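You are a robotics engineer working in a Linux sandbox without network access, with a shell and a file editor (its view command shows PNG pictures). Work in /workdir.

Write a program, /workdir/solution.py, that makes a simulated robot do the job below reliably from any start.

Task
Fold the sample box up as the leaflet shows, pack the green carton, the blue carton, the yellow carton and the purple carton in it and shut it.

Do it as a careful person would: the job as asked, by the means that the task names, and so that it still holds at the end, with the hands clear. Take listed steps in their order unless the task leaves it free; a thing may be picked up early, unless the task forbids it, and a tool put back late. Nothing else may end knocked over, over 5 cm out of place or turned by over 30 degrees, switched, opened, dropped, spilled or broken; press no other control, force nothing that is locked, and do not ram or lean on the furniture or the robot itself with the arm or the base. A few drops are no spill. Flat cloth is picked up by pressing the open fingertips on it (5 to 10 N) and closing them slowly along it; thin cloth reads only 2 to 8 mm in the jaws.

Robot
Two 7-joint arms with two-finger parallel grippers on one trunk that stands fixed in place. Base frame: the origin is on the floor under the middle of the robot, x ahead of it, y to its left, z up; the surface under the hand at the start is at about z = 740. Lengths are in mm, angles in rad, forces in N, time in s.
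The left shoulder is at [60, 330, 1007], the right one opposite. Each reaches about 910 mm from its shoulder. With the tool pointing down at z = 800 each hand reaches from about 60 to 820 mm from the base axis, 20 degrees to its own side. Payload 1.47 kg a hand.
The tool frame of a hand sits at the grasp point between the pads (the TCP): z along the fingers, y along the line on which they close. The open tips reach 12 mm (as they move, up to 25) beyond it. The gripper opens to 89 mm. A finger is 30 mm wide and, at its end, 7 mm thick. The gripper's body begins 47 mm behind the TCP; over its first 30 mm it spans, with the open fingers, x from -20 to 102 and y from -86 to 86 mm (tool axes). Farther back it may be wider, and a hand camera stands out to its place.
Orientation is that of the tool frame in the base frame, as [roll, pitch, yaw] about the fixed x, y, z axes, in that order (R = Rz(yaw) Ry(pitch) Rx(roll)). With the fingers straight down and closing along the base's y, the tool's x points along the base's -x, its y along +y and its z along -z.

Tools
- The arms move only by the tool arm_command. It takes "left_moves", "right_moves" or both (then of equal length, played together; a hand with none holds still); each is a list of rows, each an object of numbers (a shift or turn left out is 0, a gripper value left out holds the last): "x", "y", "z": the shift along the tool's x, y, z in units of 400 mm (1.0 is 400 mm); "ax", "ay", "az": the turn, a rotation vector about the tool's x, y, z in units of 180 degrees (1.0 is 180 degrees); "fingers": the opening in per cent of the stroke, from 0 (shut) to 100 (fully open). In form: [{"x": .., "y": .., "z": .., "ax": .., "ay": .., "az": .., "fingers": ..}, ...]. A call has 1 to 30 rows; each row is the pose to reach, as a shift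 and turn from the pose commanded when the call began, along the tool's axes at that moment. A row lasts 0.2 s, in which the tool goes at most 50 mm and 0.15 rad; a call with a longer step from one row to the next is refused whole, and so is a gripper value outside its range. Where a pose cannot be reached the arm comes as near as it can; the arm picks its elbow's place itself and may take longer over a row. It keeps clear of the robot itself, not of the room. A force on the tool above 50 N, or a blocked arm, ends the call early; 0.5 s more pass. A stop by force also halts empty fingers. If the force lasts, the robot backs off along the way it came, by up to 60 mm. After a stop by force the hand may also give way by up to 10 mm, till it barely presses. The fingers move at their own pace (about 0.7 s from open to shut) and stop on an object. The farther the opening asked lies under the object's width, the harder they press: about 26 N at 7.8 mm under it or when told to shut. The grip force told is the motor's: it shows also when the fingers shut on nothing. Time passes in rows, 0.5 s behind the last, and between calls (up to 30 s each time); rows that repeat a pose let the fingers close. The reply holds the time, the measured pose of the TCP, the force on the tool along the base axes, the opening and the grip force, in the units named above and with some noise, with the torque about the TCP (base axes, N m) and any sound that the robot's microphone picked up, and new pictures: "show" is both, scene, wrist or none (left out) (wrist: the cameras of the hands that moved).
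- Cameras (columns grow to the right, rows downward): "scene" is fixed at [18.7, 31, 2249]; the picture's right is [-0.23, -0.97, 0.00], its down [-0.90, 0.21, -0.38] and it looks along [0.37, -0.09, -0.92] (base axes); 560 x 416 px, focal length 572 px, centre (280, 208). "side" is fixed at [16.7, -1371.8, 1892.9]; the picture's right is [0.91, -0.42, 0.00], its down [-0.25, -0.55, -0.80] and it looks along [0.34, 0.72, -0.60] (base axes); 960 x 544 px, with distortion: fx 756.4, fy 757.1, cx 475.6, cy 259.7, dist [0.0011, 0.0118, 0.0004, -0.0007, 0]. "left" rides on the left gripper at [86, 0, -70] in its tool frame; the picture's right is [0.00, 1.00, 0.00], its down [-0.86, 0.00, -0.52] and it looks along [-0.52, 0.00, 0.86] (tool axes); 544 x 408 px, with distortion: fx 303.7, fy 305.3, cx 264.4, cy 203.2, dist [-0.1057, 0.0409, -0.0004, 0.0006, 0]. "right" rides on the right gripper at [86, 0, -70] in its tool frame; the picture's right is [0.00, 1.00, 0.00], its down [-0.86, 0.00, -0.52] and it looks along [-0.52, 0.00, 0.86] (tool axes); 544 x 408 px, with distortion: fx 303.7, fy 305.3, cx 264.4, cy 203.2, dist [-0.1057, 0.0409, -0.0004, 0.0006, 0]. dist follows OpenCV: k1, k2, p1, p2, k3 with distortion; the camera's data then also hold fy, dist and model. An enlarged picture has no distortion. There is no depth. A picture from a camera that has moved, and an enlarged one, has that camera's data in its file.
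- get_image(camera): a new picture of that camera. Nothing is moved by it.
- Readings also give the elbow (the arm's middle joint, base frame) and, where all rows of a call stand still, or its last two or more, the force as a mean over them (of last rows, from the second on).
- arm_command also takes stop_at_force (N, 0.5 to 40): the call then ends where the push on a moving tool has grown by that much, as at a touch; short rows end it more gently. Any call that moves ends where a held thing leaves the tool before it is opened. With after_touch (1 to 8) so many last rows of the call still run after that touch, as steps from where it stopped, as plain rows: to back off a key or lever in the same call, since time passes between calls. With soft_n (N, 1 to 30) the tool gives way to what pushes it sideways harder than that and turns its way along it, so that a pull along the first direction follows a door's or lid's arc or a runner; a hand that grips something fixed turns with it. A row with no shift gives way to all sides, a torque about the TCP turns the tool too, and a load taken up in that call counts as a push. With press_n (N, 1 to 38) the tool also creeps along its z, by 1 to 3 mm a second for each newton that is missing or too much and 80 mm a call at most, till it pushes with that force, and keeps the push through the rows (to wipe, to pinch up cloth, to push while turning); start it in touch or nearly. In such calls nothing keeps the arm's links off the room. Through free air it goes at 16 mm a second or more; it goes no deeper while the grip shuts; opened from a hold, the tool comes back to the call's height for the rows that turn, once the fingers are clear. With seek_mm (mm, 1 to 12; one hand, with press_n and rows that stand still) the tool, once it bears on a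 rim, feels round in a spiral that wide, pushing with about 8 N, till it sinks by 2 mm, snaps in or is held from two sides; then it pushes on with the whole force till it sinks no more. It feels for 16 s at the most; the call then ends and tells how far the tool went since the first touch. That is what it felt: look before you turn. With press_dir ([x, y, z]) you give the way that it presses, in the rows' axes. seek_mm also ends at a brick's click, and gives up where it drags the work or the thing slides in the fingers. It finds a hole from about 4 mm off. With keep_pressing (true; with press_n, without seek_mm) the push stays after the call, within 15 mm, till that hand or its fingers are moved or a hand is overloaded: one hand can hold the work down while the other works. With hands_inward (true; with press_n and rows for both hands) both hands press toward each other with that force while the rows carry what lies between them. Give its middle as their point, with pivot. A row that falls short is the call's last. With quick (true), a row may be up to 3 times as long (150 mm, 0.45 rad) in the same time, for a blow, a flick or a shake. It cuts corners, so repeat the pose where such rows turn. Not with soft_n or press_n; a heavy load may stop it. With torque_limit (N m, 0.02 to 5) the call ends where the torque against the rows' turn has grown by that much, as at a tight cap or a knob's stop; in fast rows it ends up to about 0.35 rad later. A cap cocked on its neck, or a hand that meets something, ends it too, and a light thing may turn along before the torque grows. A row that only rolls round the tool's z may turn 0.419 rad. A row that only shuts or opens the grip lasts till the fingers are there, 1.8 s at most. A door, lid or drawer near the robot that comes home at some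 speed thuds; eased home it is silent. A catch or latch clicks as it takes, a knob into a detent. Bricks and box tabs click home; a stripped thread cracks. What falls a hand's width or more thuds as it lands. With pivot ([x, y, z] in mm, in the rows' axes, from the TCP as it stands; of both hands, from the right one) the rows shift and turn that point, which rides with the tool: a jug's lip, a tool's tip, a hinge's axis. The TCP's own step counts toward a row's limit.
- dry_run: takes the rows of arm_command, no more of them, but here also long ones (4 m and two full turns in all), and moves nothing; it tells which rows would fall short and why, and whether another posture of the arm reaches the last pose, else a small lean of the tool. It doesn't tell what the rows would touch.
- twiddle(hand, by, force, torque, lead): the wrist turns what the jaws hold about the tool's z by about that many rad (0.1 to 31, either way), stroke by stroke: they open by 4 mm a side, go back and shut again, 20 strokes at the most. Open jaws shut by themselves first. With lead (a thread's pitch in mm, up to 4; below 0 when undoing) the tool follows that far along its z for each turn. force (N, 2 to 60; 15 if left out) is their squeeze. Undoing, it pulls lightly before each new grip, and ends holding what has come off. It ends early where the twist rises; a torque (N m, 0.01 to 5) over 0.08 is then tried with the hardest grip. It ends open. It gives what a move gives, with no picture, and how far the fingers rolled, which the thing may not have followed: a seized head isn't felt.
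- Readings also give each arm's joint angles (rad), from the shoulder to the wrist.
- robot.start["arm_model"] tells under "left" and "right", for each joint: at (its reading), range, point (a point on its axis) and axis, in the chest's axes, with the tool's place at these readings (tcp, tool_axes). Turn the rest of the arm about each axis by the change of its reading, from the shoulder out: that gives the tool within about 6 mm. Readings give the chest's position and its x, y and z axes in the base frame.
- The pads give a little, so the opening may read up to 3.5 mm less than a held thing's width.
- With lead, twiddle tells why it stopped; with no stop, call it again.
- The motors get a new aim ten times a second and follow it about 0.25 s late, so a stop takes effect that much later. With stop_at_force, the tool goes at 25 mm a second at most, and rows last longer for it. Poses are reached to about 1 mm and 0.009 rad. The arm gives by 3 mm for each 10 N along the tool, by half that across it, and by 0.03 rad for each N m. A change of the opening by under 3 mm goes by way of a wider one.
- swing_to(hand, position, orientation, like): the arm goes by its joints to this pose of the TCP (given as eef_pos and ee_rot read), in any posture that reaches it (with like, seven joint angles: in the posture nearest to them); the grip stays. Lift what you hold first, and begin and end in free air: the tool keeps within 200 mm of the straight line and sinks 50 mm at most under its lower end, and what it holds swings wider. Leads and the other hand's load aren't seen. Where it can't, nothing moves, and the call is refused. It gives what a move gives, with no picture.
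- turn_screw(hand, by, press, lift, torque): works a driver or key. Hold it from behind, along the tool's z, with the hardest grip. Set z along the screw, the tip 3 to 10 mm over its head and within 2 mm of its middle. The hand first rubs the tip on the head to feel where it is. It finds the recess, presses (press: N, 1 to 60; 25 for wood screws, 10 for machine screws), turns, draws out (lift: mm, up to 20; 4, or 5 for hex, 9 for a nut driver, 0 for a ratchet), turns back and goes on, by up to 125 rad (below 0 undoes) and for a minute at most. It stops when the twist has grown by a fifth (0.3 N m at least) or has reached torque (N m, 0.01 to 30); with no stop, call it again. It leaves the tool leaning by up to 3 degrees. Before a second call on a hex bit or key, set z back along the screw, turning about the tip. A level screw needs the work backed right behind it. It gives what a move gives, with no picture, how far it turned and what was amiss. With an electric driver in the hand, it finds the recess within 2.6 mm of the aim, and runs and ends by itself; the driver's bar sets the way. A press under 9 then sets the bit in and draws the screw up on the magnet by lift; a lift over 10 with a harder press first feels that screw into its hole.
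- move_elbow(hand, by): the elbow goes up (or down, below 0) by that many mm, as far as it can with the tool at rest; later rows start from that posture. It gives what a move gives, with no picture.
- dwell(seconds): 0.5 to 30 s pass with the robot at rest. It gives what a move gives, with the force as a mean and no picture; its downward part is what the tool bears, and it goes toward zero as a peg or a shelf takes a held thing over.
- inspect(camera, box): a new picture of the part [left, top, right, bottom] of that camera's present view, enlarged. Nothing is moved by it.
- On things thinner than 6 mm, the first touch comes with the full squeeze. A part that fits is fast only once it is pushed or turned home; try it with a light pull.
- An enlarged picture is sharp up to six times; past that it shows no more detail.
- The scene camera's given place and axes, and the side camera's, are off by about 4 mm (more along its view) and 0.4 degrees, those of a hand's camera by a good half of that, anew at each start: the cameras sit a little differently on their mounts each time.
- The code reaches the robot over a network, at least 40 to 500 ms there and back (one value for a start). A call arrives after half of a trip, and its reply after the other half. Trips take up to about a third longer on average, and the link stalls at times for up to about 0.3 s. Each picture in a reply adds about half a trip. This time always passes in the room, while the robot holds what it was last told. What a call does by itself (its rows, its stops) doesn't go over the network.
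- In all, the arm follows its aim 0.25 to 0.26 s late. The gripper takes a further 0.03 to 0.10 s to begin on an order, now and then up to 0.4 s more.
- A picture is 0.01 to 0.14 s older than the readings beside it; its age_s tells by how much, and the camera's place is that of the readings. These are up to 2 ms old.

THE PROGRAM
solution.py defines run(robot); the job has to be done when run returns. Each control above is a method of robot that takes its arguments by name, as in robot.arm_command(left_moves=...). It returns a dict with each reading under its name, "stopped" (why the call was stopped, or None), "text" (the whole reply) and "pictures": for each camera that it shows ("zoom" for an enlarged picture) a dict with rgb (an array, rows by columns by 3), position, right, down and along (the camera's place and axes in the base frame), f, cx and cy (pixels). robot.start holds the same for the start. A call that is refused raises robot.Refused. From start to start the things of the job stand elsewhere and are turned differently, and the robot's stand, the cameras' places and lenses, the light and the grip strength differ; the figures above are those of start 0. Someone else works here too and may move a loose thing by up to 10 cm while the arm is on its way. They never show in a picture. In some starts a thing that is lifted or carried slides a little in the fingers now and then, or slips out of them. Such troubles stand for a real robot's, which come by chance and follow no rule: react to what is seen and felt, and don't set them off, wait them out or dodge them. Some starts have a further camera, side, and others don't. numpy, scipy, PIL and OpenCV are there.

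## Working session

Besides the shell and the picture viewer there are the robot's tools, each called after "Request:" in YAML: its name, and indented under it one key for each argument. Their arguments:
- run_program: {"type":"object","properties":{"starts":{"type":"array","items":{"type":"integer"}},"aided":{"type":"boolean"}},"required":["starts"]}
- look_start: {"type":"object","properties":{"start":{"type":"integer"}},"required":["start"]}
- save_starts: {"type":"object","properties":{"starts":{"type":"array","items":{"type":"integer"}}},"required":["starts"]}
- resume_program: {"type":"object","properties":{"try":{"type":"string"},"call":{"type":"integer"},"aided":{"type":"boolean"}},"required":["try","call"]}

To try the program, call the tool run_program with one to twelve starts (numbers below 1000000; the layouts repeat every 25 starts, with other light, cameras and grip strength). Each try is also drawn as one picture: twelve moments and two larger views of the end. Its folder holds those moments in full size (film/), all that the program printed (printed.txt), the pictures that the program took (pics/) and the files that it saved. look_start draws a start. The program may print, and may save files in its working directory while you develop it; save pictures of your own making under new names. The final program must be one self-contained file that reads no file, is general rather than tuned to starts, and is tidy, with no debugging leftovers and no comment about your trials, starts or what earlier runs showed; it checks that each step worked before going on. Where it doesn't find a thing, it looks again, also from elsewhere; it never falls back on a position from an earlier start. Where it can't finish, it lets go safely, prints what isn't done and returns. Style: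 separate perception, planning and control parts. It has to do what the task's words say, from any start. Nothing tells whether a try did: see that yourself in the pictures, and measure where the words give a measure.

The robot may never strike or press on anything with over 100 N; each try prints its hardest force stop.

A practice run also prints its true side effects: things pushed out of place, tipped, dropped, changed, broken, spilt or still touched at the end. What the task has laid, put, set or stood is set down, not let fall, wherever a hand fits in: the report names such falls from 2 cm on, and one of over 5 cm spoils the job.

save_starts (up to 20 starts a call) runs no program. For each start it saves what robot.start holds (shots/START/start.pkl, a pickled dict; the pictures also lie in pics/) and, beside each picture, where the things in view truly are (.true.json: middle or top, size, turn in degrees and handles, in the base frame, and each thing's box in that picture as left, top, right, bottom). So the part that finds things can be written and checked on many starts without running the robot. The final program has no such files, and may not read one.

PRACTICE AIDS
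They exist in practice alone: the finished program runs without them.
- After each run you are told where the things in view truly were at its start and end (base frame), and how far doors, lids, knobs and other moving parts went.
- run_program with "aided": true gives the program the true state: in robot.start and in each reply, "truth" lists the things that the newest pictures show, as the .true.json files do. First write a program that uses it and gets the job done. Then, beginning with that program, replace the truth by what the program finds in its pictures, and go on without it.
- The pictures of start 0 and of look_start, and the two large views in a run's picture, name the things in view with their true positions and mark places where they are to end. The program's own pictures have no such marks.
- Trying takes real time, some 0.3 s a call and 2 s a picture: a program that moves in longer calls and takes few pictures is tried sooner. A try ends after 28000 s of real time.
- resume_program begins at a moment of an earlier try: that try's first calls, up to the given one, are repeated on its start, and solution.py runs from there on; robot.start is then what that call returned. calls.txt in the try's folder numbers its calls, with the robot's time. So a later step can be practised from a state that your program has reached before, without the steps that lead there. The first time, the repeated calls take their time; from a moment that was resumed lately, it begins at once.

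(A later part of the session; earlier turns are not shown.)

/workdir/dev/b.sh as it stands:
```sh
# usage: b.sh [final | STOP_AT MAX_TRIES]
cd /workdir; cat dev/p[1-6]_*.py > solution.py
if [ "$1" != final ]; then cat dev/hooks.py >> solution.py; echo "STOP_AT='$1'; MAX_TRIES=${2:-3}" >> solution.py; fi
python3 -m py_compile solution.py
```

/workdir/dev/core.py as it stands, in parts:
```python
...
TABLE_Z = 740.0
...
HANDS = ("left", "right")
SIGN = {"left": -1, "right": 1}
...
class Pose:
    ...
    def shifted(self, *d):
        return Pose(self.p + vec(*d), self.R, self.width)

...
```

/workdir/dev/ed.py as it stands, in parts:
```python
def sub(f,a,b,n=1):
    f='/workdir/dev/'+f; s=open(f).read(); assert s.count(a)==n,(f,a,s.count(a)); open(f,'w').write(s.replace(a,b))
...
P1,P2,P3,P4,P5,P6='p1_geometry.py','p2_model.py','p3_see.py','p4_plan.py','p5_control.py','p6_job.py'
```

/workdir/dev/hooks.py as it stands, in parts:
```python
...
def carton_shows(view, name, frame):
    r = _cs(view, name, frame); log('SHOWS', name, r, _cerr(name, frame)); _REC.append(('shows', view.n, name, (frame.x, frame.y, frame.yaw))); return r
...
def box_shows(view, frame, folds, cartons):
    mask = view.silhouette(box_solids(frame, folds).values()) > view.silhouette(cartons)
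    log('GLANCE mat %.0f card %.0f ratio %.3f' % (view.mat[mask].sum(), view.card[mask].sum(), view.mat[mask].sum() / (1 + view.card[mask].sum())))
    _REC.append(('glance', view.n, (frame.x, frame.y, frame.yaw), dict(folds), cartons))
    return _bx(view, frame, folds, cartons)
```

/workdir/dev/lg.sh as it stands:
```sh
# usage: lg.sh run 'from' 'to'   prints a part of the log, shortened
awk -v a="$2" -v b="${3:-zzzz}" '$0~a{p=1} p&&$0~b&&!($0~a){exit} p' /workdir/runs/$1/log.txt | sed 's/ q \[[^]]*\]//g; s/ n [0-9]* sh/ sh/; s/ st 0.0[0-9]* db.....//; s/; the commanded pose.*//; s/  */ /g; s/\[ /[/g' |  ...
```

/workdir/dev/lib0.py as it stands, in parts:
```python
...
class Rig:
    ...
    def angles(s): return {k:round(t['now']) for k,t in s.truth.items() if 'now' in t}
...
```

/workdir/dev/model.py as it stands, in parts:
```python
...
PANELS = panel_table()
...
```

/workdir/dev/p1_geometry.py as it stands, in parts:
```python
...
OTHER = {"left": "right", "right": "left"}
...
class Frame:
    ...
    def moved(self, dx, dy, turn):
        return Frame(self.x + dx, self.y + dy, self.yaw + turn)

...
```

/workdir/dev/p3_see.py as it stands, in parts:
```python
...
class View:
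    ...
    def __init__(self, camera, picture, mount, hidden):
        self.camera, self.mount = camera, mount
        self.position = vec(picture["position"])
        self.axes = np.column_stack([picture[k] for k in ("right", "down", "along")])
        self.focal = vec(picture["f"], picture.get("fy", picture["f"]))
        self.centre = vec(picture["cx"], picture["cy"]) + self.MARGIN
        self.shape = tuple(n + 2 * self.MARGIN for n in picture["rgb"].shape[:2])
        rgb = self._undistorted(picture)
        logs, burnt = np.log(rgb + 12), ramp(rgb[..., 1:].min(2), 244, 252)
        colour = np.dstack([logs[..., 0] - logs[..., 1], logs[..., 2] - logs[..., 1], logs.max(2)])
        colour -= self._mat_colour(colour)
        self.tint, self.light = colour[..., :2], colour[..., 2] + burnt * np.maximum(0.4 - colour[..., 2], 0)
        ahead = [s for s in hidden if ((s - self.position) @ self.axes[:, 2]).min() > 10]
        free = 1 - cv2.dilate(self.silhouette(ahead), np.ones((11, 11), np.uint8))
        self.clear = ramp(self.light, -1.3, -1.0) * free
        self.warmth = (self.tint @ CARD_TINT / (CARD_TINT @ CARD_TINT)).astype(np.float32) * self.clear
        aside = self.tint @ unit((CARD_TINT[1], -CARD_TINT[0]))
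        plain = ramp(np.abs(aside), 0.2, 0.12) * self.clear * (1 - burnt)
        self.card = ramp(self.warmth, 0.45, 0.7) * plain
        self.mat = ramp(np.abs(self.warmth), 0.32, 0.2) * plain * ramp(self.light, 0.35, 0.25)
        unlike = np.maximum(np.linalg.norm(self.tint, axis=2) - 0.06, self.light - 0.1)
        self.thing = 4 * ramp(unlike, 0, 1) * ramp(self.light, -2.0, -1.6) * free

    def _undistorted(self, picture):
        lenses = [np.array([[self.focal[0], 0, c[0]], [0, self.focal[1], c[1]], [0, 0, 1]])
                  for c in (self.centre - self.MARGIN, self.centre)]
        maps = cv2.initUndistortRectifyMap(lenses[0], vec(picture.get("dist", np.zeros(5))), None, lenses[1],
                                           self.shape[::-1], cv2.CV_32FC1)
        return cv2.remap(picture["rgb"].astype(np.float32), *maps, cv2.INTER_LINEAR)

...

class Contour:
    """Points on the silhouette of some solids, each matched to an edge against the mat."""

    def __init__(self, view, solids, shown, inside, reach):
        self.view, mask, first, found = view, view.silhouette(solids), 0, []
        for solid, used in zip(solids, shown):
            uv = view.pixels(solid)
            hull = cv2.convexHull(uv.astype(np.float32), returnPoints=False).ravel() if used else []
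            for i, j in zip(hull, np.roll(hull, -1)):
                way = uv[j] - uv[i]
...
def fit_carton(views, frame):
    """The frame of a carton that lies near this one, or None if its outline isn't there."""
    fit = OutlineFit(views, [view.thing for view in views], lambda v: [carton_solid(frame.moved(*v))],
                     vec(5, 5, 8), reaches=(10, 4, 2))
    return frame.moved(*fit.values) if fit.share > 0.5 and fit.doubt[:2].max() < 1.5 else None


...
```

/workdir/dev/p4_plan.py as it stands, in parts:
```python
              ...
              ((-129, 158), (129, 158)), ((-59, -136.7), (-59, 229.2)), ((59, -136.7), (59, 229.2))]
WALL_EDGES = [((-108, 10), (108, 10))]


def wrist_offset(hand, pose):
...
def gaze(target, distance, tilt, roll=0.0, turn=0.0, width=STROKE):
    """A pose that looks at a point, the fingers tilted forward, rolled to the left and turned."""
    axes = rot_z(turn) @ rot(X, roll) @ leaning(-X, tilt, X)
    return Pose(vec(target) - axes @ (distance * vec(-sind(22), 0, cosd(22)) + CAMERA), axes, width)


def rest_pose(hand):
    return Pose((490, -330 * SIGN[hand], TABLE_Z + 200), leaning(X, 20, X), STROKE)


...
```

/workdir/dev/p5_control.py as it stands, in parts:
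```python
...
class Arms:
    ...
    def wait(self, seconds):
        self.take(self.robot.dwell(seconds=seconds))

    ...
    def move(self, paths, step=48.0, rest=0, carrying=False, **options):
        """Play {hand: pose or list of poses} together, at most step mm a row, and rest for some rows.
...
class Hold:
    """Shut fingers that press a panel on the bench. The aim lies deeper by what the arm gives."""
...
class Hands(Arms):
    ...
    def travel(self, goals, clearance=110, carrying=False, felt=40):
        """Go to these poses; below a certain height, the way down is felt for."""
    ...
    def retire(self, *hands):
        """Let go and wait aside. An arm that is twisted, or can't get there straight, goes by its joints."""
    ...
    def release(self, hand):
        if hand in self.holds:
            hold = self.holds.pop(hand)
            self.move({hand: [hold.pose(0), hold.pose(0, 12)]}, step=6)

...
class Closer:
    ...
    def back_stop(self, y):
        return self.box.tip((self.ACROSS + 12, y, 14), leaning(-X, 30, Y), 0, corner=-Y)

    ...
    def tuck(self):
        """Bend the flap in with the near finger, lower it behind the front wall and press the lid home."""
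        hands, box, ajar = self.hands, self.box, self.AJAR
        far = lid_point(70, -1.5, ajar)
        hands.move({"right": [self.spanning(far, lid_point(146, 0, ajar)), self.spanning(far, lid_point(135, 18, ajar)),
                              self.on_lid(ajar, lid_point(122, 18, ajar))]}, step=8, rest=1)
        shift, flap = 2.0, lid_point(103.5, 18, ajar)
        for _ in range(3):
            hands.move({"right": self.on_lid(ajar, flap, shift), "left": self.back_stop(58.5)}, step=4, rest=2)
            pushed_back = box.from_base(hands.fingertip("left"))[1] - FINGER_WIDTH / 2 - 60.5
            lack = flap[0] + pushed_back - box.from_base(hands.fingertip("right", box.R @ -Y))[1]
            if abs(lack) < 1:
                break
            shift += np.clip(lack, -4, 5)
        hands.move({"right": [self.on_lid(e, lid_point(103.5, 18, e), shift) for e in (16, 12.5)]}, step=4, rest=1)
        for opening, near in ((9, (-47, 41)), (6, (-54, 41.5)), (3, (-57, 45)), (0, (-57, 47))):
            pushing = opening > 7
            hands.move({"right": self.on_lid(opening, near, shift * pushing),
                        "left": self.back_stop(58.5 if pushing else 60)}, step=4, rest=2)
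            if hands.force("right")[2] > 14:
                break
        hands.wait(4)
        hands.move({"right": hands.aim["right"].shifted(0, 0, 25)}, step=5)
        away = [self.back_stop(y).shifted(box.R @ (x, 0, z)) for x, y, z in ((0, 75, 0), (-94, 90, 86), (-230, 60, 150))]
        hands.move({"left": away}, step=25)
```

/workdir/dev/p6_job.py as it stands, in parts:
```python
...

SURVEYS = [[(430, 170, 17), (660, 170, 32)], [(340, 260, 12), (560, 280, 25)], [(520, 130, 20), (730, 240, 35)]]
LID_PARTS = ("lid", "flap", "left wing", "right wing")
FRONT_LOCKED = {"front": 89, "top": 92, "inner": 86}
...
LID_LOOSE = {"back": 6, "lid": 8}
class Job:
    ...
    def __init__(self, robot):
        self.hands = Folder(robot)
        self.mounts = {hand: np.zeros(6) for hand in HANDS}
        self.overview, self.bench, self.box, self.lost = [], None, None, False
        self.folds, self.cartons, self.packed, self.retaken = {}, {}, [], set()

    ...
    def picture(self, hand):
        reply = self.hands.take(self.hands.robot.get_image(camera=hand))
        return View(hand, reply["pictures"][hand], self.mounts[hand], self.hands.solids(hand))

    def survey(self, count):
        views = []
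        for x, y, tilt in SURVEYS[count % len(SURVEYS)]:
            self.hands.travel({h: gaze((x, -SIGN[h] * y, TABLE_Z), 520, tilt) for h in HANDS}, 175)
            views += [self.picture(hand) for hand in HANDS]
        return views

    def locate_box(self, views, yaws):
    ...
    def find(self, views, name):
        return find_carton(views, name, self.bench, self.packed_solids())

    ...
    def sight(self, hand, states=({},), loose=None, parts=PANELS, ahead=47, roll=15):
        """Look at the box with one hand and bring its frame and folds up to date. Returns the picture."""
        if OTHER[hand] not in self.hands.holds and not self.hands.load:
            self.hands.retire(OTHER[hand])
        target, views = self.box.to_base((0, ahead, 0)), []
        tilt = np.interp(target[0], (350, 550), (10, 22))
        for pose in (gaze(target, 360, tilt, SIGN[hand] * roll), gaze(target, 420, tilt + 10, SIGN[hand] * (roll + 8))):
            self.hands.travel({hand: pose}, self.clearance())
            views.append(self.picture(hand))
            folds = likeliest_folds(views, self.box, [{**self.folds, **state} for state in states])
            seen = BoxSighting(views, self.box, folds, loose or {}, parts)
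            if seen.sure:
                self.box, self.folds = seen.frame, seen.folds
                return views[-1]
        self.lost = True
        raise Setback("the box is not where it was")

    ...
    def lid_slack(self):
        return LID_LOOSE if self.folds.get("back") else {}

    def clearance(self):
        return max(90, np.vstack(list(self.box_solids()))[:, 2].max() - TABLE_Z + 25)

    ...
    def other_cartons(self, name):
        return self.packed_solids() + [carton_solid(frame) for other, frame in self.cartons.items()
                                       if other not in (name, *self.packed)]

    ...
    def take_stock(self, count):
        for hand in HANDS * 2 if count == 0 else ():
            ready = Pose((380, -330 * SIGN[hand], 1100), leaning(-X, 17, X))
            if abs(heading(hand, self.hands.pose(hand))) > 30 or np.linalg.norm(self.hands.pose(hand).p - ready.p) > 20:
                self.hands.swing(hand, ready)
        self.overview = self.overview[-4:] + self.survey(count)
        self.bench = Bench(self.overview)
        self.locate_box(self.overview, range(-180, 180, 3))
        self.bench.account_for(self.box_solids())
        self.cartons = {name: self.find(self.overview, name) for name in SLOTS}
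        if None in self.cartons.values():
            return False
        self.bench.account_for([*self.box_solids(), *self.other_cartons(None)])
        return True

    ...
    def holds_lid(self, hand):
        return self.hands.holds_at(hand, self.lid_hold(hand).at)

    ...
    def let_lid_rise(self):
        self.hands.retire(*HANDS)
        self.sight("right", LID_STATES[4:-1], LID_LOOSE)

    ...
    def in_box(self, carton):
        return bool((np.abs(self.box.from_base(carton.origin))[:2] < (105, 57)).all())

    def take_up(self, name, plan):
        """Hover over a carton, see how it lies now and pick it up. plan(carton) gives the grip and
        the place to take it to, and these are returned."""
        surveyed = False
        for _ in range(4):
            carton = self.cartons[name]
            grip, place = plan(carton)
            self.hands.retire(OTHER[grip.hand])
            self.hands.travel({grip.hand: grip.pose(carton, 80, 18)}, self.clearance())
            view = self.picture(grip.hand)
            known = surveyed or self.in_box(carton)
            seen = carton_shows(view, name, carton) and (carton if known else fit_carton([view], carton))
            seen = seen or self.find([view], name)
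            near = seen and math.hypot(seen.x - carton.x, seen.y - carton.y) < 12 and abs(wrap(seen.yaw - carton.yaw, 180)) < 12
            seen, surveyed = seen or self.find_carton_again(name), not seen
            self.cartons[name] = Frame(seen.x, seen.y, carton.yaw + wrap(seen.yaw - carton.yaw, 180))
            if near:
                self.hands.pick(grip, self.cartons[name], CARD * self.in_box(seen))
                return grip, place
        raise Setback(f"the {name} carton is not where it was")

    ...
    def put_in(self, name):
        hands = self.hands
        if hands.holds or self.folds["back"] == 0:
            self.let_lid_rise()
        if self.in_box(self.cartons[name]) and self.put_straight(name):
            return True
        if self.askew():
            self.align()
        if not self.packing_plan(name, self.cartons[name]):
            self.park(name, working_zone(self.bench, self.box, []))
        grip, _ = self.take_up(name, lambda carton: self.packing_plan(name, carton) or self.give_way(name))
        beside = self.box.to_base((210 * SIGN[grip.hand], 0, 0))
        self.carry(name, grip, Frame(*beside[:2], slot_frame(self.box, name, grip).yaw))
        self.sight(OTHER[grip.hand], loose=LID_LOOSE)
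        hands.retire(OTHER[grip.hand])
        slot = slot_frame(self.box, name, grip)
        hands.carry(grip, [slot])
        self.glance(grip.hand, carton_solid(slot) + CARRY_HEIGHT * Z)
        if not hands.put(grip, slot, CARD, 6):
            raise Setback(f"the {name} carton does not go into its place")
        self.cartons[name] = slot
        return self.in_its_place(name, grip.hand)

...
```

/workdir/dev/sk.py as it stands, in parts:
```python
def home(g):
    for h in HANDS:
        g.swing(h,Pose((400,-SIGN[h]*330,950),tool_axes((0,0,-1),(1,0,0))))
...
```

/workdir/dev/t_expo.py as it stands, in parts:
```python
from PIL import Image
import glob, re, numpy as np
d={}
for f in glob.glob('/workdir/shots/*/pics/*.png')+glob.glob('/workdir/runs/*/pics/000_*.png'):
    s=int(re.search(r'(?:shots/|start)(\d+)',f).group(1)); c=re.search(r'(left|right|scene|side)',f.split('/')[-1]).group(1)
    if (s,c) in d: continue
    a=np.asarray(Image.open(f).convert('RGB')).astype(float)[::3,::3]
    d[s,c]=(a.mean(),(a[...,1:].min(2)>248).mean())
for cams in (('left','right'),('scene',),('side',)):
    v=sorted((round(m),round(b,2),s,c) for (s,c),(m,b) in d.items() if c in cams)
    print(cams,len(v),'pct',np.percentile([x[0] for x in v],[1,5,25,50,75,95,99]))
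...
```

Request:
resume_program:
  try: "078_start323"
  call: 348
  aided: true

```text
start 323: the program ran to its end; ended at 779 s after 34 calls; force stops 0; side effects: sb box back is still touched; picture: runs/079_start323/film.png
truly, at the start (base frame, mm): sample box middle [597.0, 49.0, 742.0], turned 76.0 degrees; green carton middle [606.0, 242.0, 750.0], turned -95.0 degrees; sample box inside top [596.0, 50.0, 743.0], turned 76.0 degrees; blue carton middle [465.0, 304.0, 750.0], turned -130.0 degrees; yellow carton middle [448.0, -344.0, 750.0], turned -95.0 degrees; purple carton middle [609.0, -181.0, 750.0], turned 75.0 degrees; sample box left side middle [567.0, -71.0, 742.0], turned to -0.0 degrees (shut 90.0, open 0.0); sample box left back ear middle [494.0, -52.0, 742.0], turned to 0.0 degrees (shut 90.0, open 0.0); sample box left front ear middle [642.0, -89.0, 742.0], turned to -0.0 degrees (shut 90.0, open 0.0); sample box left lid wing middle [424.0, -25.0, 742.0], turned to 0.0 degrees (shut 90.0, open 0.0); sample box right lid wing middle [479.0, 197.0, 742.0], turned to 0.0 degrees (shut 90.0, open 0.0); sample box lid flap middle [388.0, 102.0, 742.0], turned to -0.0 degrees (shut 90.0, open 0.0); sample box lid middle [454.0, 85.0, 742.0], turned to 0.0 degrees (shut 90.0, open 0.0); sample box right back ear middle [554.0, 188.0, 742.0], turned to 0.0 degrees (shut 90.0, open 0.0); sample box back wall middle [523.0, 68.0, 742.0], turned to -0.0 degrees (shut 90.0, open 0.0); sample box front wall middle [672.0, 31.0, 742.0], turned to -0.0 degrees (shut 90.0, open 0.0)
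truly, at the end (base frame, mm): sample box middle [405.0, -17.0, 741.0], turned -93.0 degrees; green carton middle [437.0, 27.0, 753.0], turned 177.0 degrees; sample box inside top [406.0, -18.0, 743.0], turned -93.0 degrees; blue carton middle [386.0, 29.0, 753.0], turned 177.0 degrees; purple carton middle [380.0, -65.0, 753.0], turned -3.0 degrees; sample box back wall middle [464.0, -21.0, 759.0], turned to 88.2 degrees (shut 90.0, open 0.0); sample box wall top middle [349.0, -14.0, 777.0], turned to 90.2 degrees (shut 90.0, open 0.0); sample box lid middle [411.0, -18.0, 773.0], turned to 95.2 degrees (shut 90.0, open 0.0); sample box right back ear middle [455.0, -106.0, 758.0], turned to 90.8 degrees (shut 90.0, open 0.0); sample box inner wall middle [352.0, -15.0, 759.0], turned to 88.6 degrees (shut 90.0, open 0.0); sample box lid flap middle [357.0, -15.0, 757.0], turned to 84.4 degrees (shut 90.0, open 0.0); sample box front wall middle [345.0, -14.0, 759.0], turned to 89.1 degrees (shut 90.0, open 0.0); sample box right front ear middle [344.0, -99.0, 758.0], turned to 89.4 degrees (shut 90.0, open 0.0); sample box right lid wing middle [404.0, -117.0, 761.0], turned to 99.6 degrees (shut 90.0, open 0.0); sample box right side middle [399.0, -123.0, 759.0], turned to 90.9 degrees (shut 90.0, open 0.0); sample box left back ear middle [464.0, 66.0, 759.0], turned to 91.2 degrees (shut 90.0, open 0.0)
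truly, parts that move: sample box left side turns from 90 (shut) to 0 (open) degrees: -0 at the start, -0.1 to 159.7 on the way, 90.7 at the end; sample box left back ear turns from 90 (shut) to 0 (open) degrees: 0 at the start, -76.5 to 172 on the way, 91.2 at the end; sample box left front ear turns from 90 (shut) to 0 (open) degrees: -0 at the start, -76.5 to 171.9 on the way, 89.4 at the end; sample box left lid wing turns from 90 (shut) to 0 (open) degrees: 0 at the start, 0 to 171.2 on the way, 101 at the end; sample box right lid wing turns from 90 (shut) to 0 (open) degrees: 0 at the start, 0 to 169 on the way, 99.6 at the end; sample box lid flap turns from 90 (shut) to 0 (open) degrees: -0 at the start, -10 to 117.5 on the way, 84.4 at the end; sample box lid turns from 90 (shut) to 0 (open) degrees: 0 at the start, -0.2 to 95.2 on the way, 95.2 at the end; sample box right back ear turns from 90 (shut) to 0 (open) degrees: 0 at the start, -74.9 to 171.8 on the way, 90.8 at the end
```

```bash
cd /workdir; r=$(ls -d runs/* | tail -1); echo $r; W=150 sh dev/lg.sh ${r#runs/} ANG
```

```text
runs/079_start323
 350 0 ANG bw=90.3 lid=90.3 fl=89.8 iw=88.5 fw=89.1 box 405.1 -17.4 -93.0
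 351 729 . experiment R tip [21. -37.9 42.8] F [0.2 -0.1 1.8] w 38.7 g 1
 353 729 ANG bw=90.2 lid=90.5 fl=89.6 iw=88.5 fw=89.1 box 405.1 -17.4 -93.0
 354 734 . experiment/wait dwell 
 355 735 . experiment R tip [22.6 -39.1 62.3] F [-0.1 -0.3 0. ] w 38.0 g 0
 356 739 . experiment/wait dwell 
 358 739 ANG bw=89.0 lid=91.7 fl=88.1 iw=88.5 fw=89.1 box 405.1 -17.7 -93.0
 359 742 . experiment R tip [22.4 -37.4 41.1] F [-0.6 0.1 1.9] w 38.0 g 0
 361 742 ANG bw=88.8 lid=93.3 fl=86.4 iw=88.6 fw=89.1 box 405.1 -17.7 -93.0
 362 746 . experiment/wait dwell 
 363 748 . experiment R tip [22. -38. 61.7] F [-0.1 -0.5 0.3] w 38.0 g 0
 364 752 . experiment/wait dwell 
 366 752 ANG bw=88.6 lid=93.5 fl=86.2 iw=88.6 fw=89.1 box 405.0 -17.4 -93.2
 367 755 . experiment R tip [22.1 -38.6 39.2] F [-0.6 0.6 2.1] w 38.0 g 0
 369 755 ANG bw=88.5 lid=95.1 fl=84.6 iw=88.6 fw=89.1 box 405.0 -17.4 -93.2
 370 760 . experiment/wait dwell (r F [-0.5 0.2 3.1])
 371 762 . experiment R tip [22.3 -38.9 62.7] F [-0.9 0.3 -0.1] w 38.0 g 0
 372 765 . experiment/wait dwell 
 374 765 ANG bw=88.4 lid=95.1 fl=84.5 iw=88.6 fw=89.1 box 405.0 -17.4 -93.2
 375 768 . experiment R tip [21.6 -37.1 38.4] F [1.3 -0.1 2.7] w 38.0 g 0
 377 768 ANG bw=88.3 lid=95.2 fl=84.4 iw=88.6 fw=89.1 box 405.0 -17.4 -93.2
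 378 773 . experiment/wait dwell (r F [1.7 -0.4 4. ])
 379 775 . experiment R tip [22.4 -38.3 62.2] F [-0.4 0.4 -0.3] w 38.0 g 0
 380 779 . experiment/wait dwell 
 382 779 ANG bw=88.2 lid=95.2 fl=84.4 iw=88.6 fw=89.1 box 405.0 -17.4 -93.2
```

```bash
cd /workdir; cat > dev/x_lid.py <<'E'
def experiment(job,h):
    K=('back','lid','flap','inner','front')
    A=lambda: angles(job,('right',),K)
    A()
    base=h.aim['right']
    h.wait(2)
    h.move({'left':h.aim['left'].shifted(job.box.R@(0,12,0)),'right':base.shifted(0,0,-1)},step=3,rest=2); A()
    h.wait(4); A()
    h.move({'right':base.shifted(0,0,25)},step=5); A()
    for i in range(3): h.wait(20); A()
E
python3 dev/rx.py 078_start323 348 dev/x_lid.py
```

```text
(no output)
```

Request:
resume_program:
  try: "078_start323"
  call: 348
  aided: true

```text
start 323: the program ran to its end; ended at 801 s after 14 calls; force stops 0; side effects: none; picture: runs/080_start323/film.png
truly, at the start (base frame, mm): sample box middle [597.0, 49.0, 742.0], turned 76.0 degrees; green carton middle [606.0, 242.0, 750.0], turned -95.0 degrees; sample box inside top [596.0, 50.0, 743.0], turned 76.0 degrees; blue carton middle [465.0, 304.0, 750.0], turned -130.0 degrees; yellow carton middle [448.0, -344.0, 750.0], turned -95.0 degrees; purple carton middle [609.0, -181.0, 750.0], turned 75.0 degrees; sample box left side middle [567.0, -71.0, 742.0], turned to -0.0 degrees (shut 90.0, open 0.0); sample box left back ear middle [494.0, -52.0, 742.0], turned to 0.0 degrees (shut 90.0, open 0.0); sample box left front ear middle [642.0, -89.0, 742.0], turned to -0.0 degrees (shut 90.0, open 0.0); sample box left lid wing middle [424.0, -25.0, 742.0], turned to 0.0 degrees (shut 90.0, open 0.0); sample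 box right lid wing middle [479.0, 197.0, 742.0], turned to 0.0 degrees (shut 90.0, open 0.0); sample box lid flap middle [388.0, 102.0, 742.0], turned to -0.0 degrees (shut 90.0, open 0.0); sample box lid middle [454.0, 85.0, 742.0], turned to 0.0 degrees (shut 90.0, open 0.0); sample box right back ear middle [554.0, 188.0, 742.0], turned to 0.0 degrees (shut 90.0, open 0.0); sample box back wall middle [523.0, 68.0, 742.0], turned to -0.0 degrees (shut 90.0, open 0.0); sample box front wall middle [672.0, 31.0, 742.0], turned to -0.0 degrees (shut 90.0, open 0.0)
truly, at the end (base frame, mm): sample box middle [405.0, -18.0, 741.0], turned -93.0 degrees; sample box inside top [407.0, -18.0, 743.0], turned -93.0 degrees; sample box back wall middle [465.0, -21.0, 759.0], turned to 86.5 degrees (shut 90.0, open 0.0); sample box wall top middle [349.0, -15.0, 777.0], turned to 90.3 degrees (shut 90.0, open 0.0); sample box lid middle [412.0, -18.0, 776.0], turned to 94.2 degrees (shut 90.0, open 0.0); sample box right back ear middle [456.0, -106.0, 758.0], turned to 90.8 degrees (shut 90.0, open 0.0); sample box lid flap middle [358.0, -15.0, 762.0], turned to 84.8 degrees (shut 90.0, open 0.0); sample box inner wall middle [353.0, -15.0, 759.0], turned to 88.5 degrees (shut 90.0, open 0.0); sample box front wall middle [346.0, -14.0, 759.0], turned to 89.1 degrees (shut 90.0, open 0.0); sample box right front ear middle [345.0, -99.0, 758.0], turned to 89.4 degrees (shut 90.0, open 0.0); sample box right lid wing middle [405.0, -118.0, 763.0], turned to 99.6 degrees (shut 90.0, open 0.0); sample box right side middle [400.0, -124.0, 759.0], turned to 91.0 degrees (shut 90.0, open 0.0); sample box left lid wing middle [415.0, 82.0, 763.0], turned to 101.0 degrees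 (shut 90.0, open 0.0); sample box left side middle [411.0, 89.0, 759.0], turned to 90.7 degrees (shut 90.0, open 0.0); box leaflet middle [876.0, 0.0, 873.0], turned -91.0 degrees
truly, parts that move: sample box left side turns from 90 (shut) to 0 (open) degrees: -0 at the start, -0 to 90.7 on the way, 90.7 at the end; sample box left back ear turns from 90 (shut) to 0 (open) degrees: 0 at the start, 0 to 0 on the way, 0 at the end; sample box left front ear turns from 90 (shut) to 0 (open) degrees: -0 at the start, -0 to -0 on the way, -0 at the end; sample box left lid wing turns from 90 (shut) to 0 (open) degrees: 0 at the start, 0 to 101 on the way, 101 at the end; sample box right lid wing turns from 90 (shut) to 0 (open) degrees: 0 at the start, 0 to 99.6 on the way, 99.6 at the end; sample box lid flap turns from 90 (shut) to 0 (open) degrees: -0 at the start, -0 to 89.8 on the way, 84.8 at the end; sample box lid turns from 90 (shut) to 0 (open) degrees: 0 at the start, 0 to 94.2 on the way, 94.2 at the end; sample box right back ear turns from 90 (shut) to 0 (open) degrees: 0 at the start, 0 to 90.8 on the way, 90.8 at the end
```

```bash
cd /workdir; r=$(ls -d runs/* | tail -1); echo $r; W=150 sh dev/lg.sh ${r#runs/} ANG; sed -n '/def glance/,/def other_cartons/p' dev/p6_job.py
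```

```text
runs/080_start323
 349 0 ANG bw=90.3 lid=90.3 fl=89.8 iw=88.5 fw=89.1 box 405.2 -17.4 -93.1
 350 730 . experiment/wait dwell 
 351 732 . experiment L tip [33.8 86.4 13.4] F [0.5 0. 0.7] w 0.1 g 22 R tip [22.1 -37.9 41.8] F [-0.3 1.2 2.1] w 38.3 g 0
 352 732 ANG bw=88.3 lid=93.2 fl=86.4 iw=88.5 fw=89.1 box 405.2 -17.6 -93.1
 353 737 . experiment/wait dwell 
 354 737 ANG bw=88.3 lid=93.4 fl=86.2 iw=88.5 fw=89.1 box 405.2 -17.6 -93.1
 355 738 . experiment R tip [22.4 -38.4 67.2] F [-0.2 0.2 -0.1] w 38.3 g 0
 356 738 ANG bw=86.5 lid=94.2 fl=84.8 iw=88.5 fw=89.1 box 405.2 -17.6 -93.1
 357 759 . experiment/wait dwell 
 358 759 ANG bw=86.5 lid=94.2 fl=84.8 iw=88.5 fw=89.1 box 405.2 -17.6 -93.1
 359 780 . experiment/wait dwell 
 360 780 ANG bw=86.5 lid=94.2 fl=84.8 iw=88.5 fw=89.1 box 405.2 -17.6 -93.1
 361 801 . experiment/wait dwell 
 362 801 ANG bw=86.5 lid=94.2 fl=84.8 iw=88.5 fw=89.1 box 405.2 -17.6 -93.1
    def glance(self, hand, *cartons):
        """Make sure, from wherever the hand is, that the box hasn't been moved."""
        if not box_shows(self.picture(hand), self.box, self.folds, [*cartons, *self.other_cartons(None)]):
            self.lost = True
            raise Setback("the box is not where it was")

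    def lid_slack(self):
        return LID_LOOSE if self.folds.get("back") else {}

    def clearance(self):
        return max(90, np.vstack(list(self.box_solids()))[:, 2].max() - TABLE_Z + 25)

    def box_solids(self):
        return box_solids(self.box, self.folds).values()

    def packed_solids(self):
        return [carton_solid(slot_frame(self.box, name)) for name in self.packed]

    def other_cartons(self, name):
```

```bash
cd /workdir; python3 - <<'E'
from PIL import Image
import glob, re, numpy as np
d={}
for r in sorted(glob.glob('runs/0[5-7]*')):
    s=int(r.split('start')[1])
    if len(open(r+'/calls.txt').readlines())<80 or not open(r+'/calls.txt').readline().startswith('1 '): continue
    for c in ('left','right'):
        fs=[f for f in sorted(glob.glob(f'{r}/pics/*{c}.png')) if '/000_' not in f][:2]
        if len(fs)<2: continue
        a=[np.asarray(Image.open(f).convert('RGB')) for f in fs]
        d[s,c]=(np.mean([(x.max(2)>250).mean() for x in a]),np.mean([(x[...,1:].min(2)>248).mean() for x in a]),np.mean([x.mean() for x in a]))
print(len(d))
for k,v in sorted(d.items(),key=lambda kv:-kv[1][0])[:14]: print(k,np.round(v,2))
E
python3 dev/t_expo.py | head -3
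```

```text
88
(317, 'left') [  0.5    0.4  199.81]
(105, 'right') [3.2000e-01 7.0000e-02 1.8073e+02]
(218, 'right') [2.0000e-01 4.0000e-02 1.6441e+02]
(254, 'left') [9.0000e-02 6.0000e-02 1.6793e+02]
(223, 'left') [8.0000e-02 3.0000e-02 1.4817e+02]
(106, 'right') [8.0000e-02 4.0000e-02 1.5355e+02]
(254, 'right') [8.0000e-02 6.0000e-02 1.7273e+02]
(248, 'right') [8.0000e-02 4.0000e-02 1.6365e+02]
(242, 'left') [5.0000e-02 4.0000e-02 1.4485e+02]
(206, 'left') [4.0000e-02 2.0000e-02 1.5288e+02]
(102, 'right') [4.0000e-02 3.0000e-02 1.4123e+02]
(318, 'left') [3.0000e-02 3.0000e-02 1.3052e+02]
(110, 'left') [3.0000e-02 1.0000e-02 1.3681e+02]
(314, 'right') [2.0000e-02 1.0000e-02 1.5203e+02]
('left', 'right') 298 pct [105.91 118.   130.   137.   145.   161.15 177.09]
 low [(94, 240, 'left'), (97, 5, 'right'), (103, 274, 'left'), (106, 408, 'left'), (108, 102, 'left'), (109, 24, 'left')]
 high [(163, 0.04, 8, 'right'), (164, 0.05, 206, 'left'), (166, 0.06, 228, 'left'), (171, 0.04, 315, 'right'), (172, 0.05, 218, 'right'), (172, 0.09, 14, 'right'), (177, 0.07, 254, 'left'), (180, 0.08, 248, 'right'), (195, 0.07, 105, 'right'), (209, 0.36, 317, 'left')]
```

Request:
save_starts:
  starts: [420,421,422,423,424,425,426,427,428,429,430,431,432,433,434,435,436,437,438,439]

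```text
shots/420: start.pkl, pics/000_scene.true.json, pics/000_right.true.json, pics/000_left.true.json, pics/000_side.true.json
shots/421: start.pkl, pics/000_scene.true.json, pics/000_right.true.json, pics/000_left.true.json, pics/000_side.true.json
shots/422: start.pkl, pics/000_scene.true.json, pics/000_right.true.json, pics/000_left.true.json, pics/000_side.true.json
shots/423: start.pkl, pics/000_scene.true.json, pics/000_right.true.json, pics/000_left.true.json, pics/000_side.true.json
shots/424: start.pkl, pics/000_scene.true.json, pics/000_right.true.json, pics/000_left.true.json, pics/000_side.true.json
shots/425: start.pkl, pics/000_scene.true.json, pics/000_right.true.json, pics/000_left.true.json, pics/000_side.true.json
shots/426: start.pkl, pics/000_scene.true.json, pics/000_right.true.json, pics/000_left.true.json, pics/000_side.true.json
shots/427: start.pkl, pics/000_scene.true.json, pics/000_right.true.json, pics/000_left.true.json, pics/000_side.true.json
shots/428: start.pkl, pics/000_scene.true.json, pics/000_right.true.json, pics/000_left.true.json, pics/000_side.true.json
shots/429: start.pkl, pics/000_scene.true.json, pics/000_right.true.json, pics/000_left.true.json, pics/000_side.true.json
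shots/430: start.pkl, pics/000_scene.true.json, pics/000_right.true.json, pics/000_left.true.json, pics/000_side.true.json
shots/431: start.pkl, pics/000_scene.true.json, pics/000_right.true.json, pics/000_left.true.json, pics/000_side.true.json
shots/432: start.pkl, pics/000_scene.true.json, pics/000_right.true.json, pics/000_left.true.json, pics/000_side.true.json
shots/433: start.pkl, pics/000_scene.true.json, pics/000_right.true.json, pics/000_left.true.json, pics/000_side.true.json
shots/434: start.pkl, pics/000_scene.true.json, pics/000_right.true.json, pics/000_left.true.json, pics/000_side.true.json
shots/435: start.pkl, pics/000_scene.true.json, pics/000_right.true.json, pics/000_left.true.json, pics/000_side.true.json
shots/436: start.pkl, pics/000_scene.true.json, pics/000_right.true.json, pics/000_left.true.json, pics/000_side.true.json
shots/437: start.pkl, pics/000_scene.true.json, pics/000_right.true.json, pics/000_left.true.json, pics/000_side.true.json
shots/438: start.pkl, pics/000_scene.true.json, pics/000_right.true.json, pics/000_left.true.json, pics/000_side.true.json
shots/439: start.pkl, pics/000_scene.true.json, pics/000_right.true.json, pics/000_left.true.json, pics/000_side.true.json
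```

```bash
cd /workdir; cat dev/ed.py; python3 - <<'E'
exec(open('/workdir/dev/ed.py').read())
sub(P3,'''        rgb = self._undistorted(picture)
''','''        self.glare = (picture["rgb"].max(2) > 250).mean()
        rgb = self._undistorted(picture)
''')
sub(P3,'''class Contour:
''','''def usable_cameras(views):
    """The cameras of these pictures, less one that is too burnt out to go by."""
    glare = {view.camera: np.mean([v.glare for v in views if v.camera == view.camera]) for view in views}
    return tuple(camera for camera in glare if glare[camera] <= max(0.25, min(glare.values())))


class Contour:
''')
sub(P4,'''WALL_EDGES = [((-108, 10), (108, 10))]
''','''WALL_EDGES = [((-108, 10), (108, 10))]
SURVEYS = [[(430, 170, 17), (660, 170, 32)], [(340, 260, 12), (560, 280, 25)], [(520, 130, 20), (730, 240, 35)]]
''')
sub(P6,'''SURVEYS = [[(430, 170, 17), (660, 170, 32)], [(340, 260, 12), (560, 280, 25)], [(520, 130, 20), (730, 240, 35)]]
''','')
sub(P4,'''def rest_pose(hand):
''','''def survey_stops(count, hands):
    """The poses from which these hands look the bench over; a hand on its own also looks across."""
    return [{h: gaze((x, SIGN[h] * side * y, TABLE_Z), 520, tilt, SIGN[h] * roll) for h in hands}
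            for side, roll in [(-1, 0), (1, 28)][:3 - len(hands)] for x, y, tilt in SURVEYS[count % len(SURVEYS)]]


def rest_pose(hand):
''')
sub(P6,'''        self.mounts = {hand: np.zeros(6) for hand in HANDS}
''','''        self.eyes, self.mounts = HANDS, {hand: np.zeros(6) for hand in HANDS}
''')
sub(P6,'''        views = []
        for x, y, tilt in SURVEYS[count % len(SURVEYS)]:
            self.hands.travel({h: gaze((x, -SIGN[h] * y, TABLE_Z), 520, tilt) for h in HANDS}, 175)
            views += [self.picture(hand) for hand in HANDS]
        return views
''','''        self.hands.retire(*(hand for hand in HANDS if hand not in self.eyes))
        views = []
        for poses in survey_stops(count, self.eyes):
            self.hands.travel(poses, 175)
            views += [self.picture(hand) for hand in poses]
        return views
''')
sub(P6,'''        if OTHER[hand] not in self.hands.holds and not self.hands.load:
            self.hands.retire(OTHER[hand])
''','''        if hand not in self.eyes:
            return self.sight_instead(OTHER[hand], states, loose or {}, ahead, roll)
        if OTHER[hand] not in self.hands.holds and not self.hands.load:
            self.hands.retire(OTHER[hand])
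''')
sub(P6,'''    def glance(self, hand, *cartons):
        """Make sure, from wherever the hand is, that the box hasn't been moved."""
        if not box_shows(self.picture(hand), self.box, self.folds, [*cartons, *self.other_cartons(None)]):
''','''    def sight_instead(self, hand, states, loose, ahead, roll):
        """Look for a hand whose camera is of no use. A hold is given up for that, and then taken again."""
        hold, force = self.hands.holds.get(hand), self.hands.force(hand)[2]
        self.hands.retire(OTHER[hand])
        if self.holds_lid(hand):
            self.let_lid_rise()
        self.hands.release(hand)
        view = self.sight(hand, states, {**self.lid_slack(), **loose}, PANELS, ahead, roll)
        if hold:
            self.hands.hold(hand, Hold(self.box, hold.at, hold.axes), force, self.clearance())
        if self.holds_lid(hand):
            self.folds.update(back=0, lid=0)
        return view

    def glance(self, hand, *cartons):
        """Make sure, from wherever the hand is, that the box hasn't been moved."""
        cartons = [*cartons, *self.other_cartons(None)]
        if hand in self.eyes and not box_shows(self.picture(hand), self.box, self.folds, cartons):
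''')
sub(P6,'''        self.overview = self.overview[-4:] + self.survey(count)
''','''        self.overview = self.overview[-4:] + self.survey(count)
        if usable_cameras(self.overview) != self.eyes:
            self.eyes = usable_cameras(self.overview)
            self.overview = self.survey(count)
''')
sub(P6,'''        views = []
        for hand in HANDS:
            self.hands.retire(OTHER[hand])
            s, target''','''        views = []
        for hand in self.eyes:
            self.hands.retire(OTHER[hand])
            s, target''')
sub(P6,'''            view = self.picture(grip.hand)
            known = surveyed or self.in_box(carton)
            seen = carton_shows(view, name, carton) and (carton if known else fit_carton([view], carton))
            seen = seen or self.find([view], name)
''','''            seen = self.peer_at(name, grip.hand, surveyed or self.in_box(carton))
''')
sub(P6,'''    def take_up(self, name, plan):
''','''    def peer_at(self, name, hand, known):
        """How the carton under this hand lies, if that can be told. A place that is known well is only checked."""
        carton = self.cartons[name]
        if hand not in self.eyes:
            return known and carton
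        view = self.picture(hand)
        seen = carton_shows(view, name, carton) and (carton if known else fit_carton([view], carton))
        return seen or self.find([view], name)

    def take_up(self, name, plan):
''')
sub(P6,'''        self.sight(OTHER[grip.hand], loose=LID_LOOSE)
        hands.retire(OTHER[grip.hand])
''','''        if OTHER[grip.hand] in self.eyes:
            self.sight(OTHER[grip.hand], loose=LID_LOOSE)
            hands.retire(OTHER[grip.hand])
''')
sub(P5,'''        hands.wait(4)
        hands.move({"right": hands.aim["right"].shifted(0, 0, 25)}, step=5)
        away = [self.back_stop(y).shifted(box.R @ (x, 0, z)) for x, y, z in ((0, 75, 0), (-94, 90, 86), (-230, 60, 150))]
''','''        hands.wait(3)
        hands.move({"left": self.back_stop(75), "right": hands.aim["right"].shifted(0, 0, -0.6)}, step=3)
        hands.wait(4)
        hands.move({"right": hands.aim["right"].shifted(0, 0, 25)}, step=5)
        away = [self.back_stop(y).shifted(box.R @ (x, 0, z)) for x, y, z in ((-94, 90, 86), (-230, 60, 150))]
''')
sub(P5,'''"""Bend the flap in with the near finger, lower it behind the front wall and press the lid home."""''','''"""Bend the flap in with the near finger, lower it behind the front wall and press the lid home.
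        The back wall is let go first, so that it doesn't lift the lid as it springs back."""''')
E
cat >> dev/hooks.py <<'E'
FORCE_EYES = None
_uc = usable_cameras
def usable_cameras(views):
    r = _uc(views)
    if FORCE_EYES and len(r) == 2: r = (HANDS[int(abs(_S['job'].hands.robot.start['left_force'][0]) * 10 + 0.5) % 2],) if FORCE_EYES == 'one' else FORCE_EYES
    if len(r) == 1 and len(_S['job'].eyes) == 2: print('eyes', r)
    return r
E
sh dev/b.sh '' 8
```

```text
def sub(f,a,b,n=1):
    f='/workdir/dev/'+f; s=open(f).read(); assert s.count(a)==n,(f,a,s.count(a)); open(f,'w').write(s.replace(a,b))
def between(f,a,b,new):
    f='/workdir/dev/'+f; s=open(f).read(); assert s.count(a)==1,(f,a,s.count(a)); i=s.index(a); j=s.index(b,i+len(a)) if b else len(s); open(f,'w').write(s[:i]+new+s[j:])
P1,P2,P3,P4,P5,P6='p1_geometry.py','p2_model.py','p3_see.py','p4_plan.py','p5_control.py','p6_job.py'
```

Request:
run_program:
  starts: [317,105]
  aided: true

```text
start 317: the program ran to its end; ended at 1019 s after 473 calls; force stops 0; side effects: none; picture: runs/082_start317/film.png
truly, at the start (base frame, mm): sample box middle [469.0, -56.0, 742.0], turned -154.0 degrees; green carton middle [437.0, 207.0, 750.0], turned 157.0 degrees; sample box inside top [469.0, -58.0, 743.0], turned -154.0 degrees; blue carton middle [610.0, 133.0, 750.0], turned -146.0 degrees; yellow carton middle [620.0, -317.0, 750.0], turned -130.0 degrees; purple carton middle [656.0, 7.0, 750.0], turned 36.0 degrees; sample box inner wall middle [416.0, 49.0, 742.0], turned to 0.0 degrees (shut 90.0, open 0.0); sample box wall top middle [425.0, 31.0, 742.0], turned to 0.0 degrees (shut 90.0, open 0.0); sample box left front ear middle [546.0, 67.0, 742.0],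 turned to -0.0 degrees (shut 90.0, open 0.0); sample box front wall middle [435.0, 12.0, 742.0], turned to -0.0 degrees (shut 90.0, open 0.0); sample box right back ear middle [391.0, -179.0, 742.0], turned to 0.0 degrees (shut 90.0, open 0.0); sample box right lid wing middle [432.0, -242.0, 742.0], turned to 0.0 degrees (shut 90.0, open 0.0); sample box back wall middle [503.0, -125.0, 742.0], turned to -0.0 degrees (shut 90.0, open 0.0); sample box right side middle [357.0, -111.0, 742.0], turned to -0.0 degrees (shut 90.0, open 0.0); sample box lid middle [534.0, -189.0, 742.0], turned to 0.0 degrees (shut 90.0, open 0.0); sample box left side middle [580.0, -2.0, 742.0], turned to -0.0 degrees (shut 90.0, open 0.0)
truly, at the end (base frame, mm): sample box middle [403.0, -19.0, 741.0], turned -92.0 degrees; green carton middle [430.0, 28.0, 753.0], turned -2.0 degrees; sample box inside top [404.0, -19.0, 743.0], turned -92.0 degrees; blue carton middle [382.0, 32.0, 753.0], turned 177.0 degrees; yellow carton middle [426.0, -66.0, 753.0], turned 178.0 degrees; purple carton middle [380.0, -62.0, 753.0], turned -2.0 degrees; sample box right side middle [398.0, -125.0, 759.0], turned to 90.0 degrees (shut 90.0, open 0.0); sample box right lid wing middle [404.0, -118.0, 764.0], turned to 101.4 degrees (shut 90.0, open 0.0); sample box right back ear middle [455.0, -107.0, 759.0], turned to 90.7 degrees (shut 90.0, open 0.0); sample box left side middle [407.0, 88.0, 759.0], turned to 90.1 degrees (shut 90.0, open 0.0); sample box left lid wing middle [411.0, 81.0, 764.0], turned to 101.5 degrees (shut 90.0, open 0.0); black plug middle [464.0, -582.0, 746.0], turned 177.0 degrees; sample box left back ear middle [462.0, 65.0, 759.0], turned to 89.2 degrees (shut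 90.0, open 0.0); green plug middle [427.0, -582.0, 746.0], turned 177.0 degrees; sample box right front ear middle [343.0, -102.0, 759.0], turned to 89.4 degrees (shut 90.0, open 0.0); blue plug middle [501.0, -594.0, 746.0], turned 177.0 degrees
truly, parts that move: sample box inner wall turns from 90 (shut) to 0 (open) degrees: 0 at the start, -1.5 to 111 on the way, 91.3 at the end; sample box wall top turns from 90 (shut) to 0 (open) degrees: 0 at the start, -0.7 to 98.5 on the way, 87.6 at the end; sample box left front ear turns from 90 (shut) to 0 (open) degrees: -0 at the start, -76.7 to 170.8 on the way, 89.4 at the end; sample box front wall turns from 90 (shut) to 0 (open) degrees: -0 at the start, -0.1 to 91.9 on the way, 89.1 at the end; sample box right back ear turns from 90 (shut) to 0 (open) degrees: 0 at the start, -77.3 to 170.9 on the way, 90.7 at the end; sample box right lid wing turns from 90 (shut) to 0 (open) degrees: 0 at the start, 0 to 171.9 on the way, 101.4 at the end; sample box back wall turns from 90 (shut) to 0 (open) degrees: -0 at the start, -0 to 90.7 on the way, 86.5 at the end; sample box right side turns from 90 (shut) to 0 (open) degrees: -0 at the start, -0 to 160 on the way, 90 at the end
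eyes ('right',)
eyes ('right',)
 setback a hand could not reach its place
retry fold_front  1 t 455.7
The box is folded, packed and shut.

start 105: the program ran to its end; ended at 976 s after 483 calls; force stops 0; side effects: none; picture: runs/082_start105/film.png
truly, at the start (base frame, mm): sample box middle [640.0, 69.0, 742.0], turned 125.0 degrees; green carton middle [774.0, 256.0, 750.0], turned -131.0 degrees; sample box inside top [639.0, 68.0, 743.0], turned 125.0 degrees; blue carton middle [490.0, 219.0, 750.0], turned -8.0 degrees; yellow carton middle [615.0, -331.0, 750.0], turned 86.0 degrees; purple carton middle [719.0, -234.0, 750.0], turned 11.0 degrees; sample box left lid wing middle [582.0, -111.0, 742.0], turned to 0.0 degrees (shut 90.0, open 0.0); sample box right back ear middle [507.0, 128.0, 742.0], turned to 0.0 degrees (shut 90.0, open 0.0); sample box right lid wing middle [451.0, 78.0, 742.0], turned to 0.0 degrees (shut 90.0, open 0.0); sample box right side middle [569.0, 171.0, 742.0], turned to -0.0 degrees (shut 90.0, open 0.0); sample box lid flap middle [463.0, -54.0, 742.0], turned to -0.0 degrees (shut 90.0, open 0.0); sample box left back ear middle [648.0, -76.0, 742.0], turned to 0.0 degrees (shut 90.0, open 0.0); sample box lid middle [518.0, -15.0, 742.0], turned to 0.0 degrees (shut 90.0, open 0.0); green plug middle [527.0, -482.0, 746.0], turned 177.0 degrees; black plug middle [564.0, -482.0, 746.0], turned 177.0 degrees; sample box right front ear middle [633.0, 215.0, 742.0], turned to -0.0 degrees (shut 90.0, open 0.0)
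truly, at the end (base frame, mm): sample box middle [479.0, -22.0, 741.0], turned -96.0 degrees; green carton middle [511.0, 22.0, 753.0], turned 174.0 degrees; sample box inside top [481.0, -22.0, 743.0], turned -96.0 degrees; blue carton middle [459.0, 25.0, 753.0], turned 174.0 degrees; purple carton middle [453.0, -69.0, 753.0], turned -6.0 degrees; green plug middle [527.0, -482.0, 746.0], turned 177.0 degrees; white plug middle [453.0, -494.0, 746.0], turned 177.0 degrees; black plug middle [564.0, -482.0, 746.0], turned 177.0 degrees; red plug middle [490.0, -506.0, 746.0], turned 177.0 degrees; sample box right side middle [468.0, -127.0, 759.0], turned to 91.7 degrees (shut 90.0, open 0.0); sample box right lid wing middle [474.0, -122.0, 763.0], turned to 97.1 degrees (shut 90.0, open 0.0); blue plug middle [601.0, -494.0, 746.0], turned 177.0 degrees; sample box right back ear middle [525.0, -113.0, 758.0], turned to 91.2 degrees (shut 90.0, open 0.0); sample box right front ear middle [415.0, -100.0, 758.0], turned to 89.4 degrees (shut 90.0, open 0.0); sample box left side middle [490.0, 84.0, 759.0], turned to 90.4 degrees (shut 90.0, open 0.0); yellow plug middle [638.0, -506.0, 746.0], turned 177.0 degrees
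truly, parts that move: sample box left lid wing turns from 90 (shut) to 0 (open) degrees: 0 at the start, 0 to 170.2 on the way, 100 at the end; sample box right back ear turns from 90 (shut) to 0 (open) degrees: 0 at the start, -77.7 to 171.9 on the way, 91.2 at the end; sample box right lid wing turns from 90 (shut) to 0 (open) degrees: 0 at the start, 0 to 164.9 on the way, 97.1 at the end; sample box right side turns from 90 (shut) to 0 (open) degrees: -0 at the start, -0 to 160.1 on the way, 91.7 at the end; sample box lid flap turns from 90 (shut) to 0 (open) degrees: -0 at the start, -8.1 to 108.9 on the way, 84.6 at the end; sample box left back ear turns from 90 (shut) to 0 (open) degrees: 0 at the start, -75.5 to 171.2 on the way, 89.2 at the end; sample box lid turns from 90 (shut) to 0 (open) degrees: 0 at the start, -0.1 to 94.4 on the way, 94.4 at the end; sample box right front ear turns from 90 (shut) to 0 (open) degrees: -0 at the start, -77.8 to 172 on the way, 89.4 at the end
eyes ('left',)
eyes ('left',)
retry take_stock  1 t 22.7
retry take_stock  2 t 46.8
retry fold_back  1 t 508.1
 setback stopped in row 9 (right hand): the held thing left the tool; the commanded pose is now the measured one
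retry pack purple 1 t 854.2
The box is folded, packed and shut.
```

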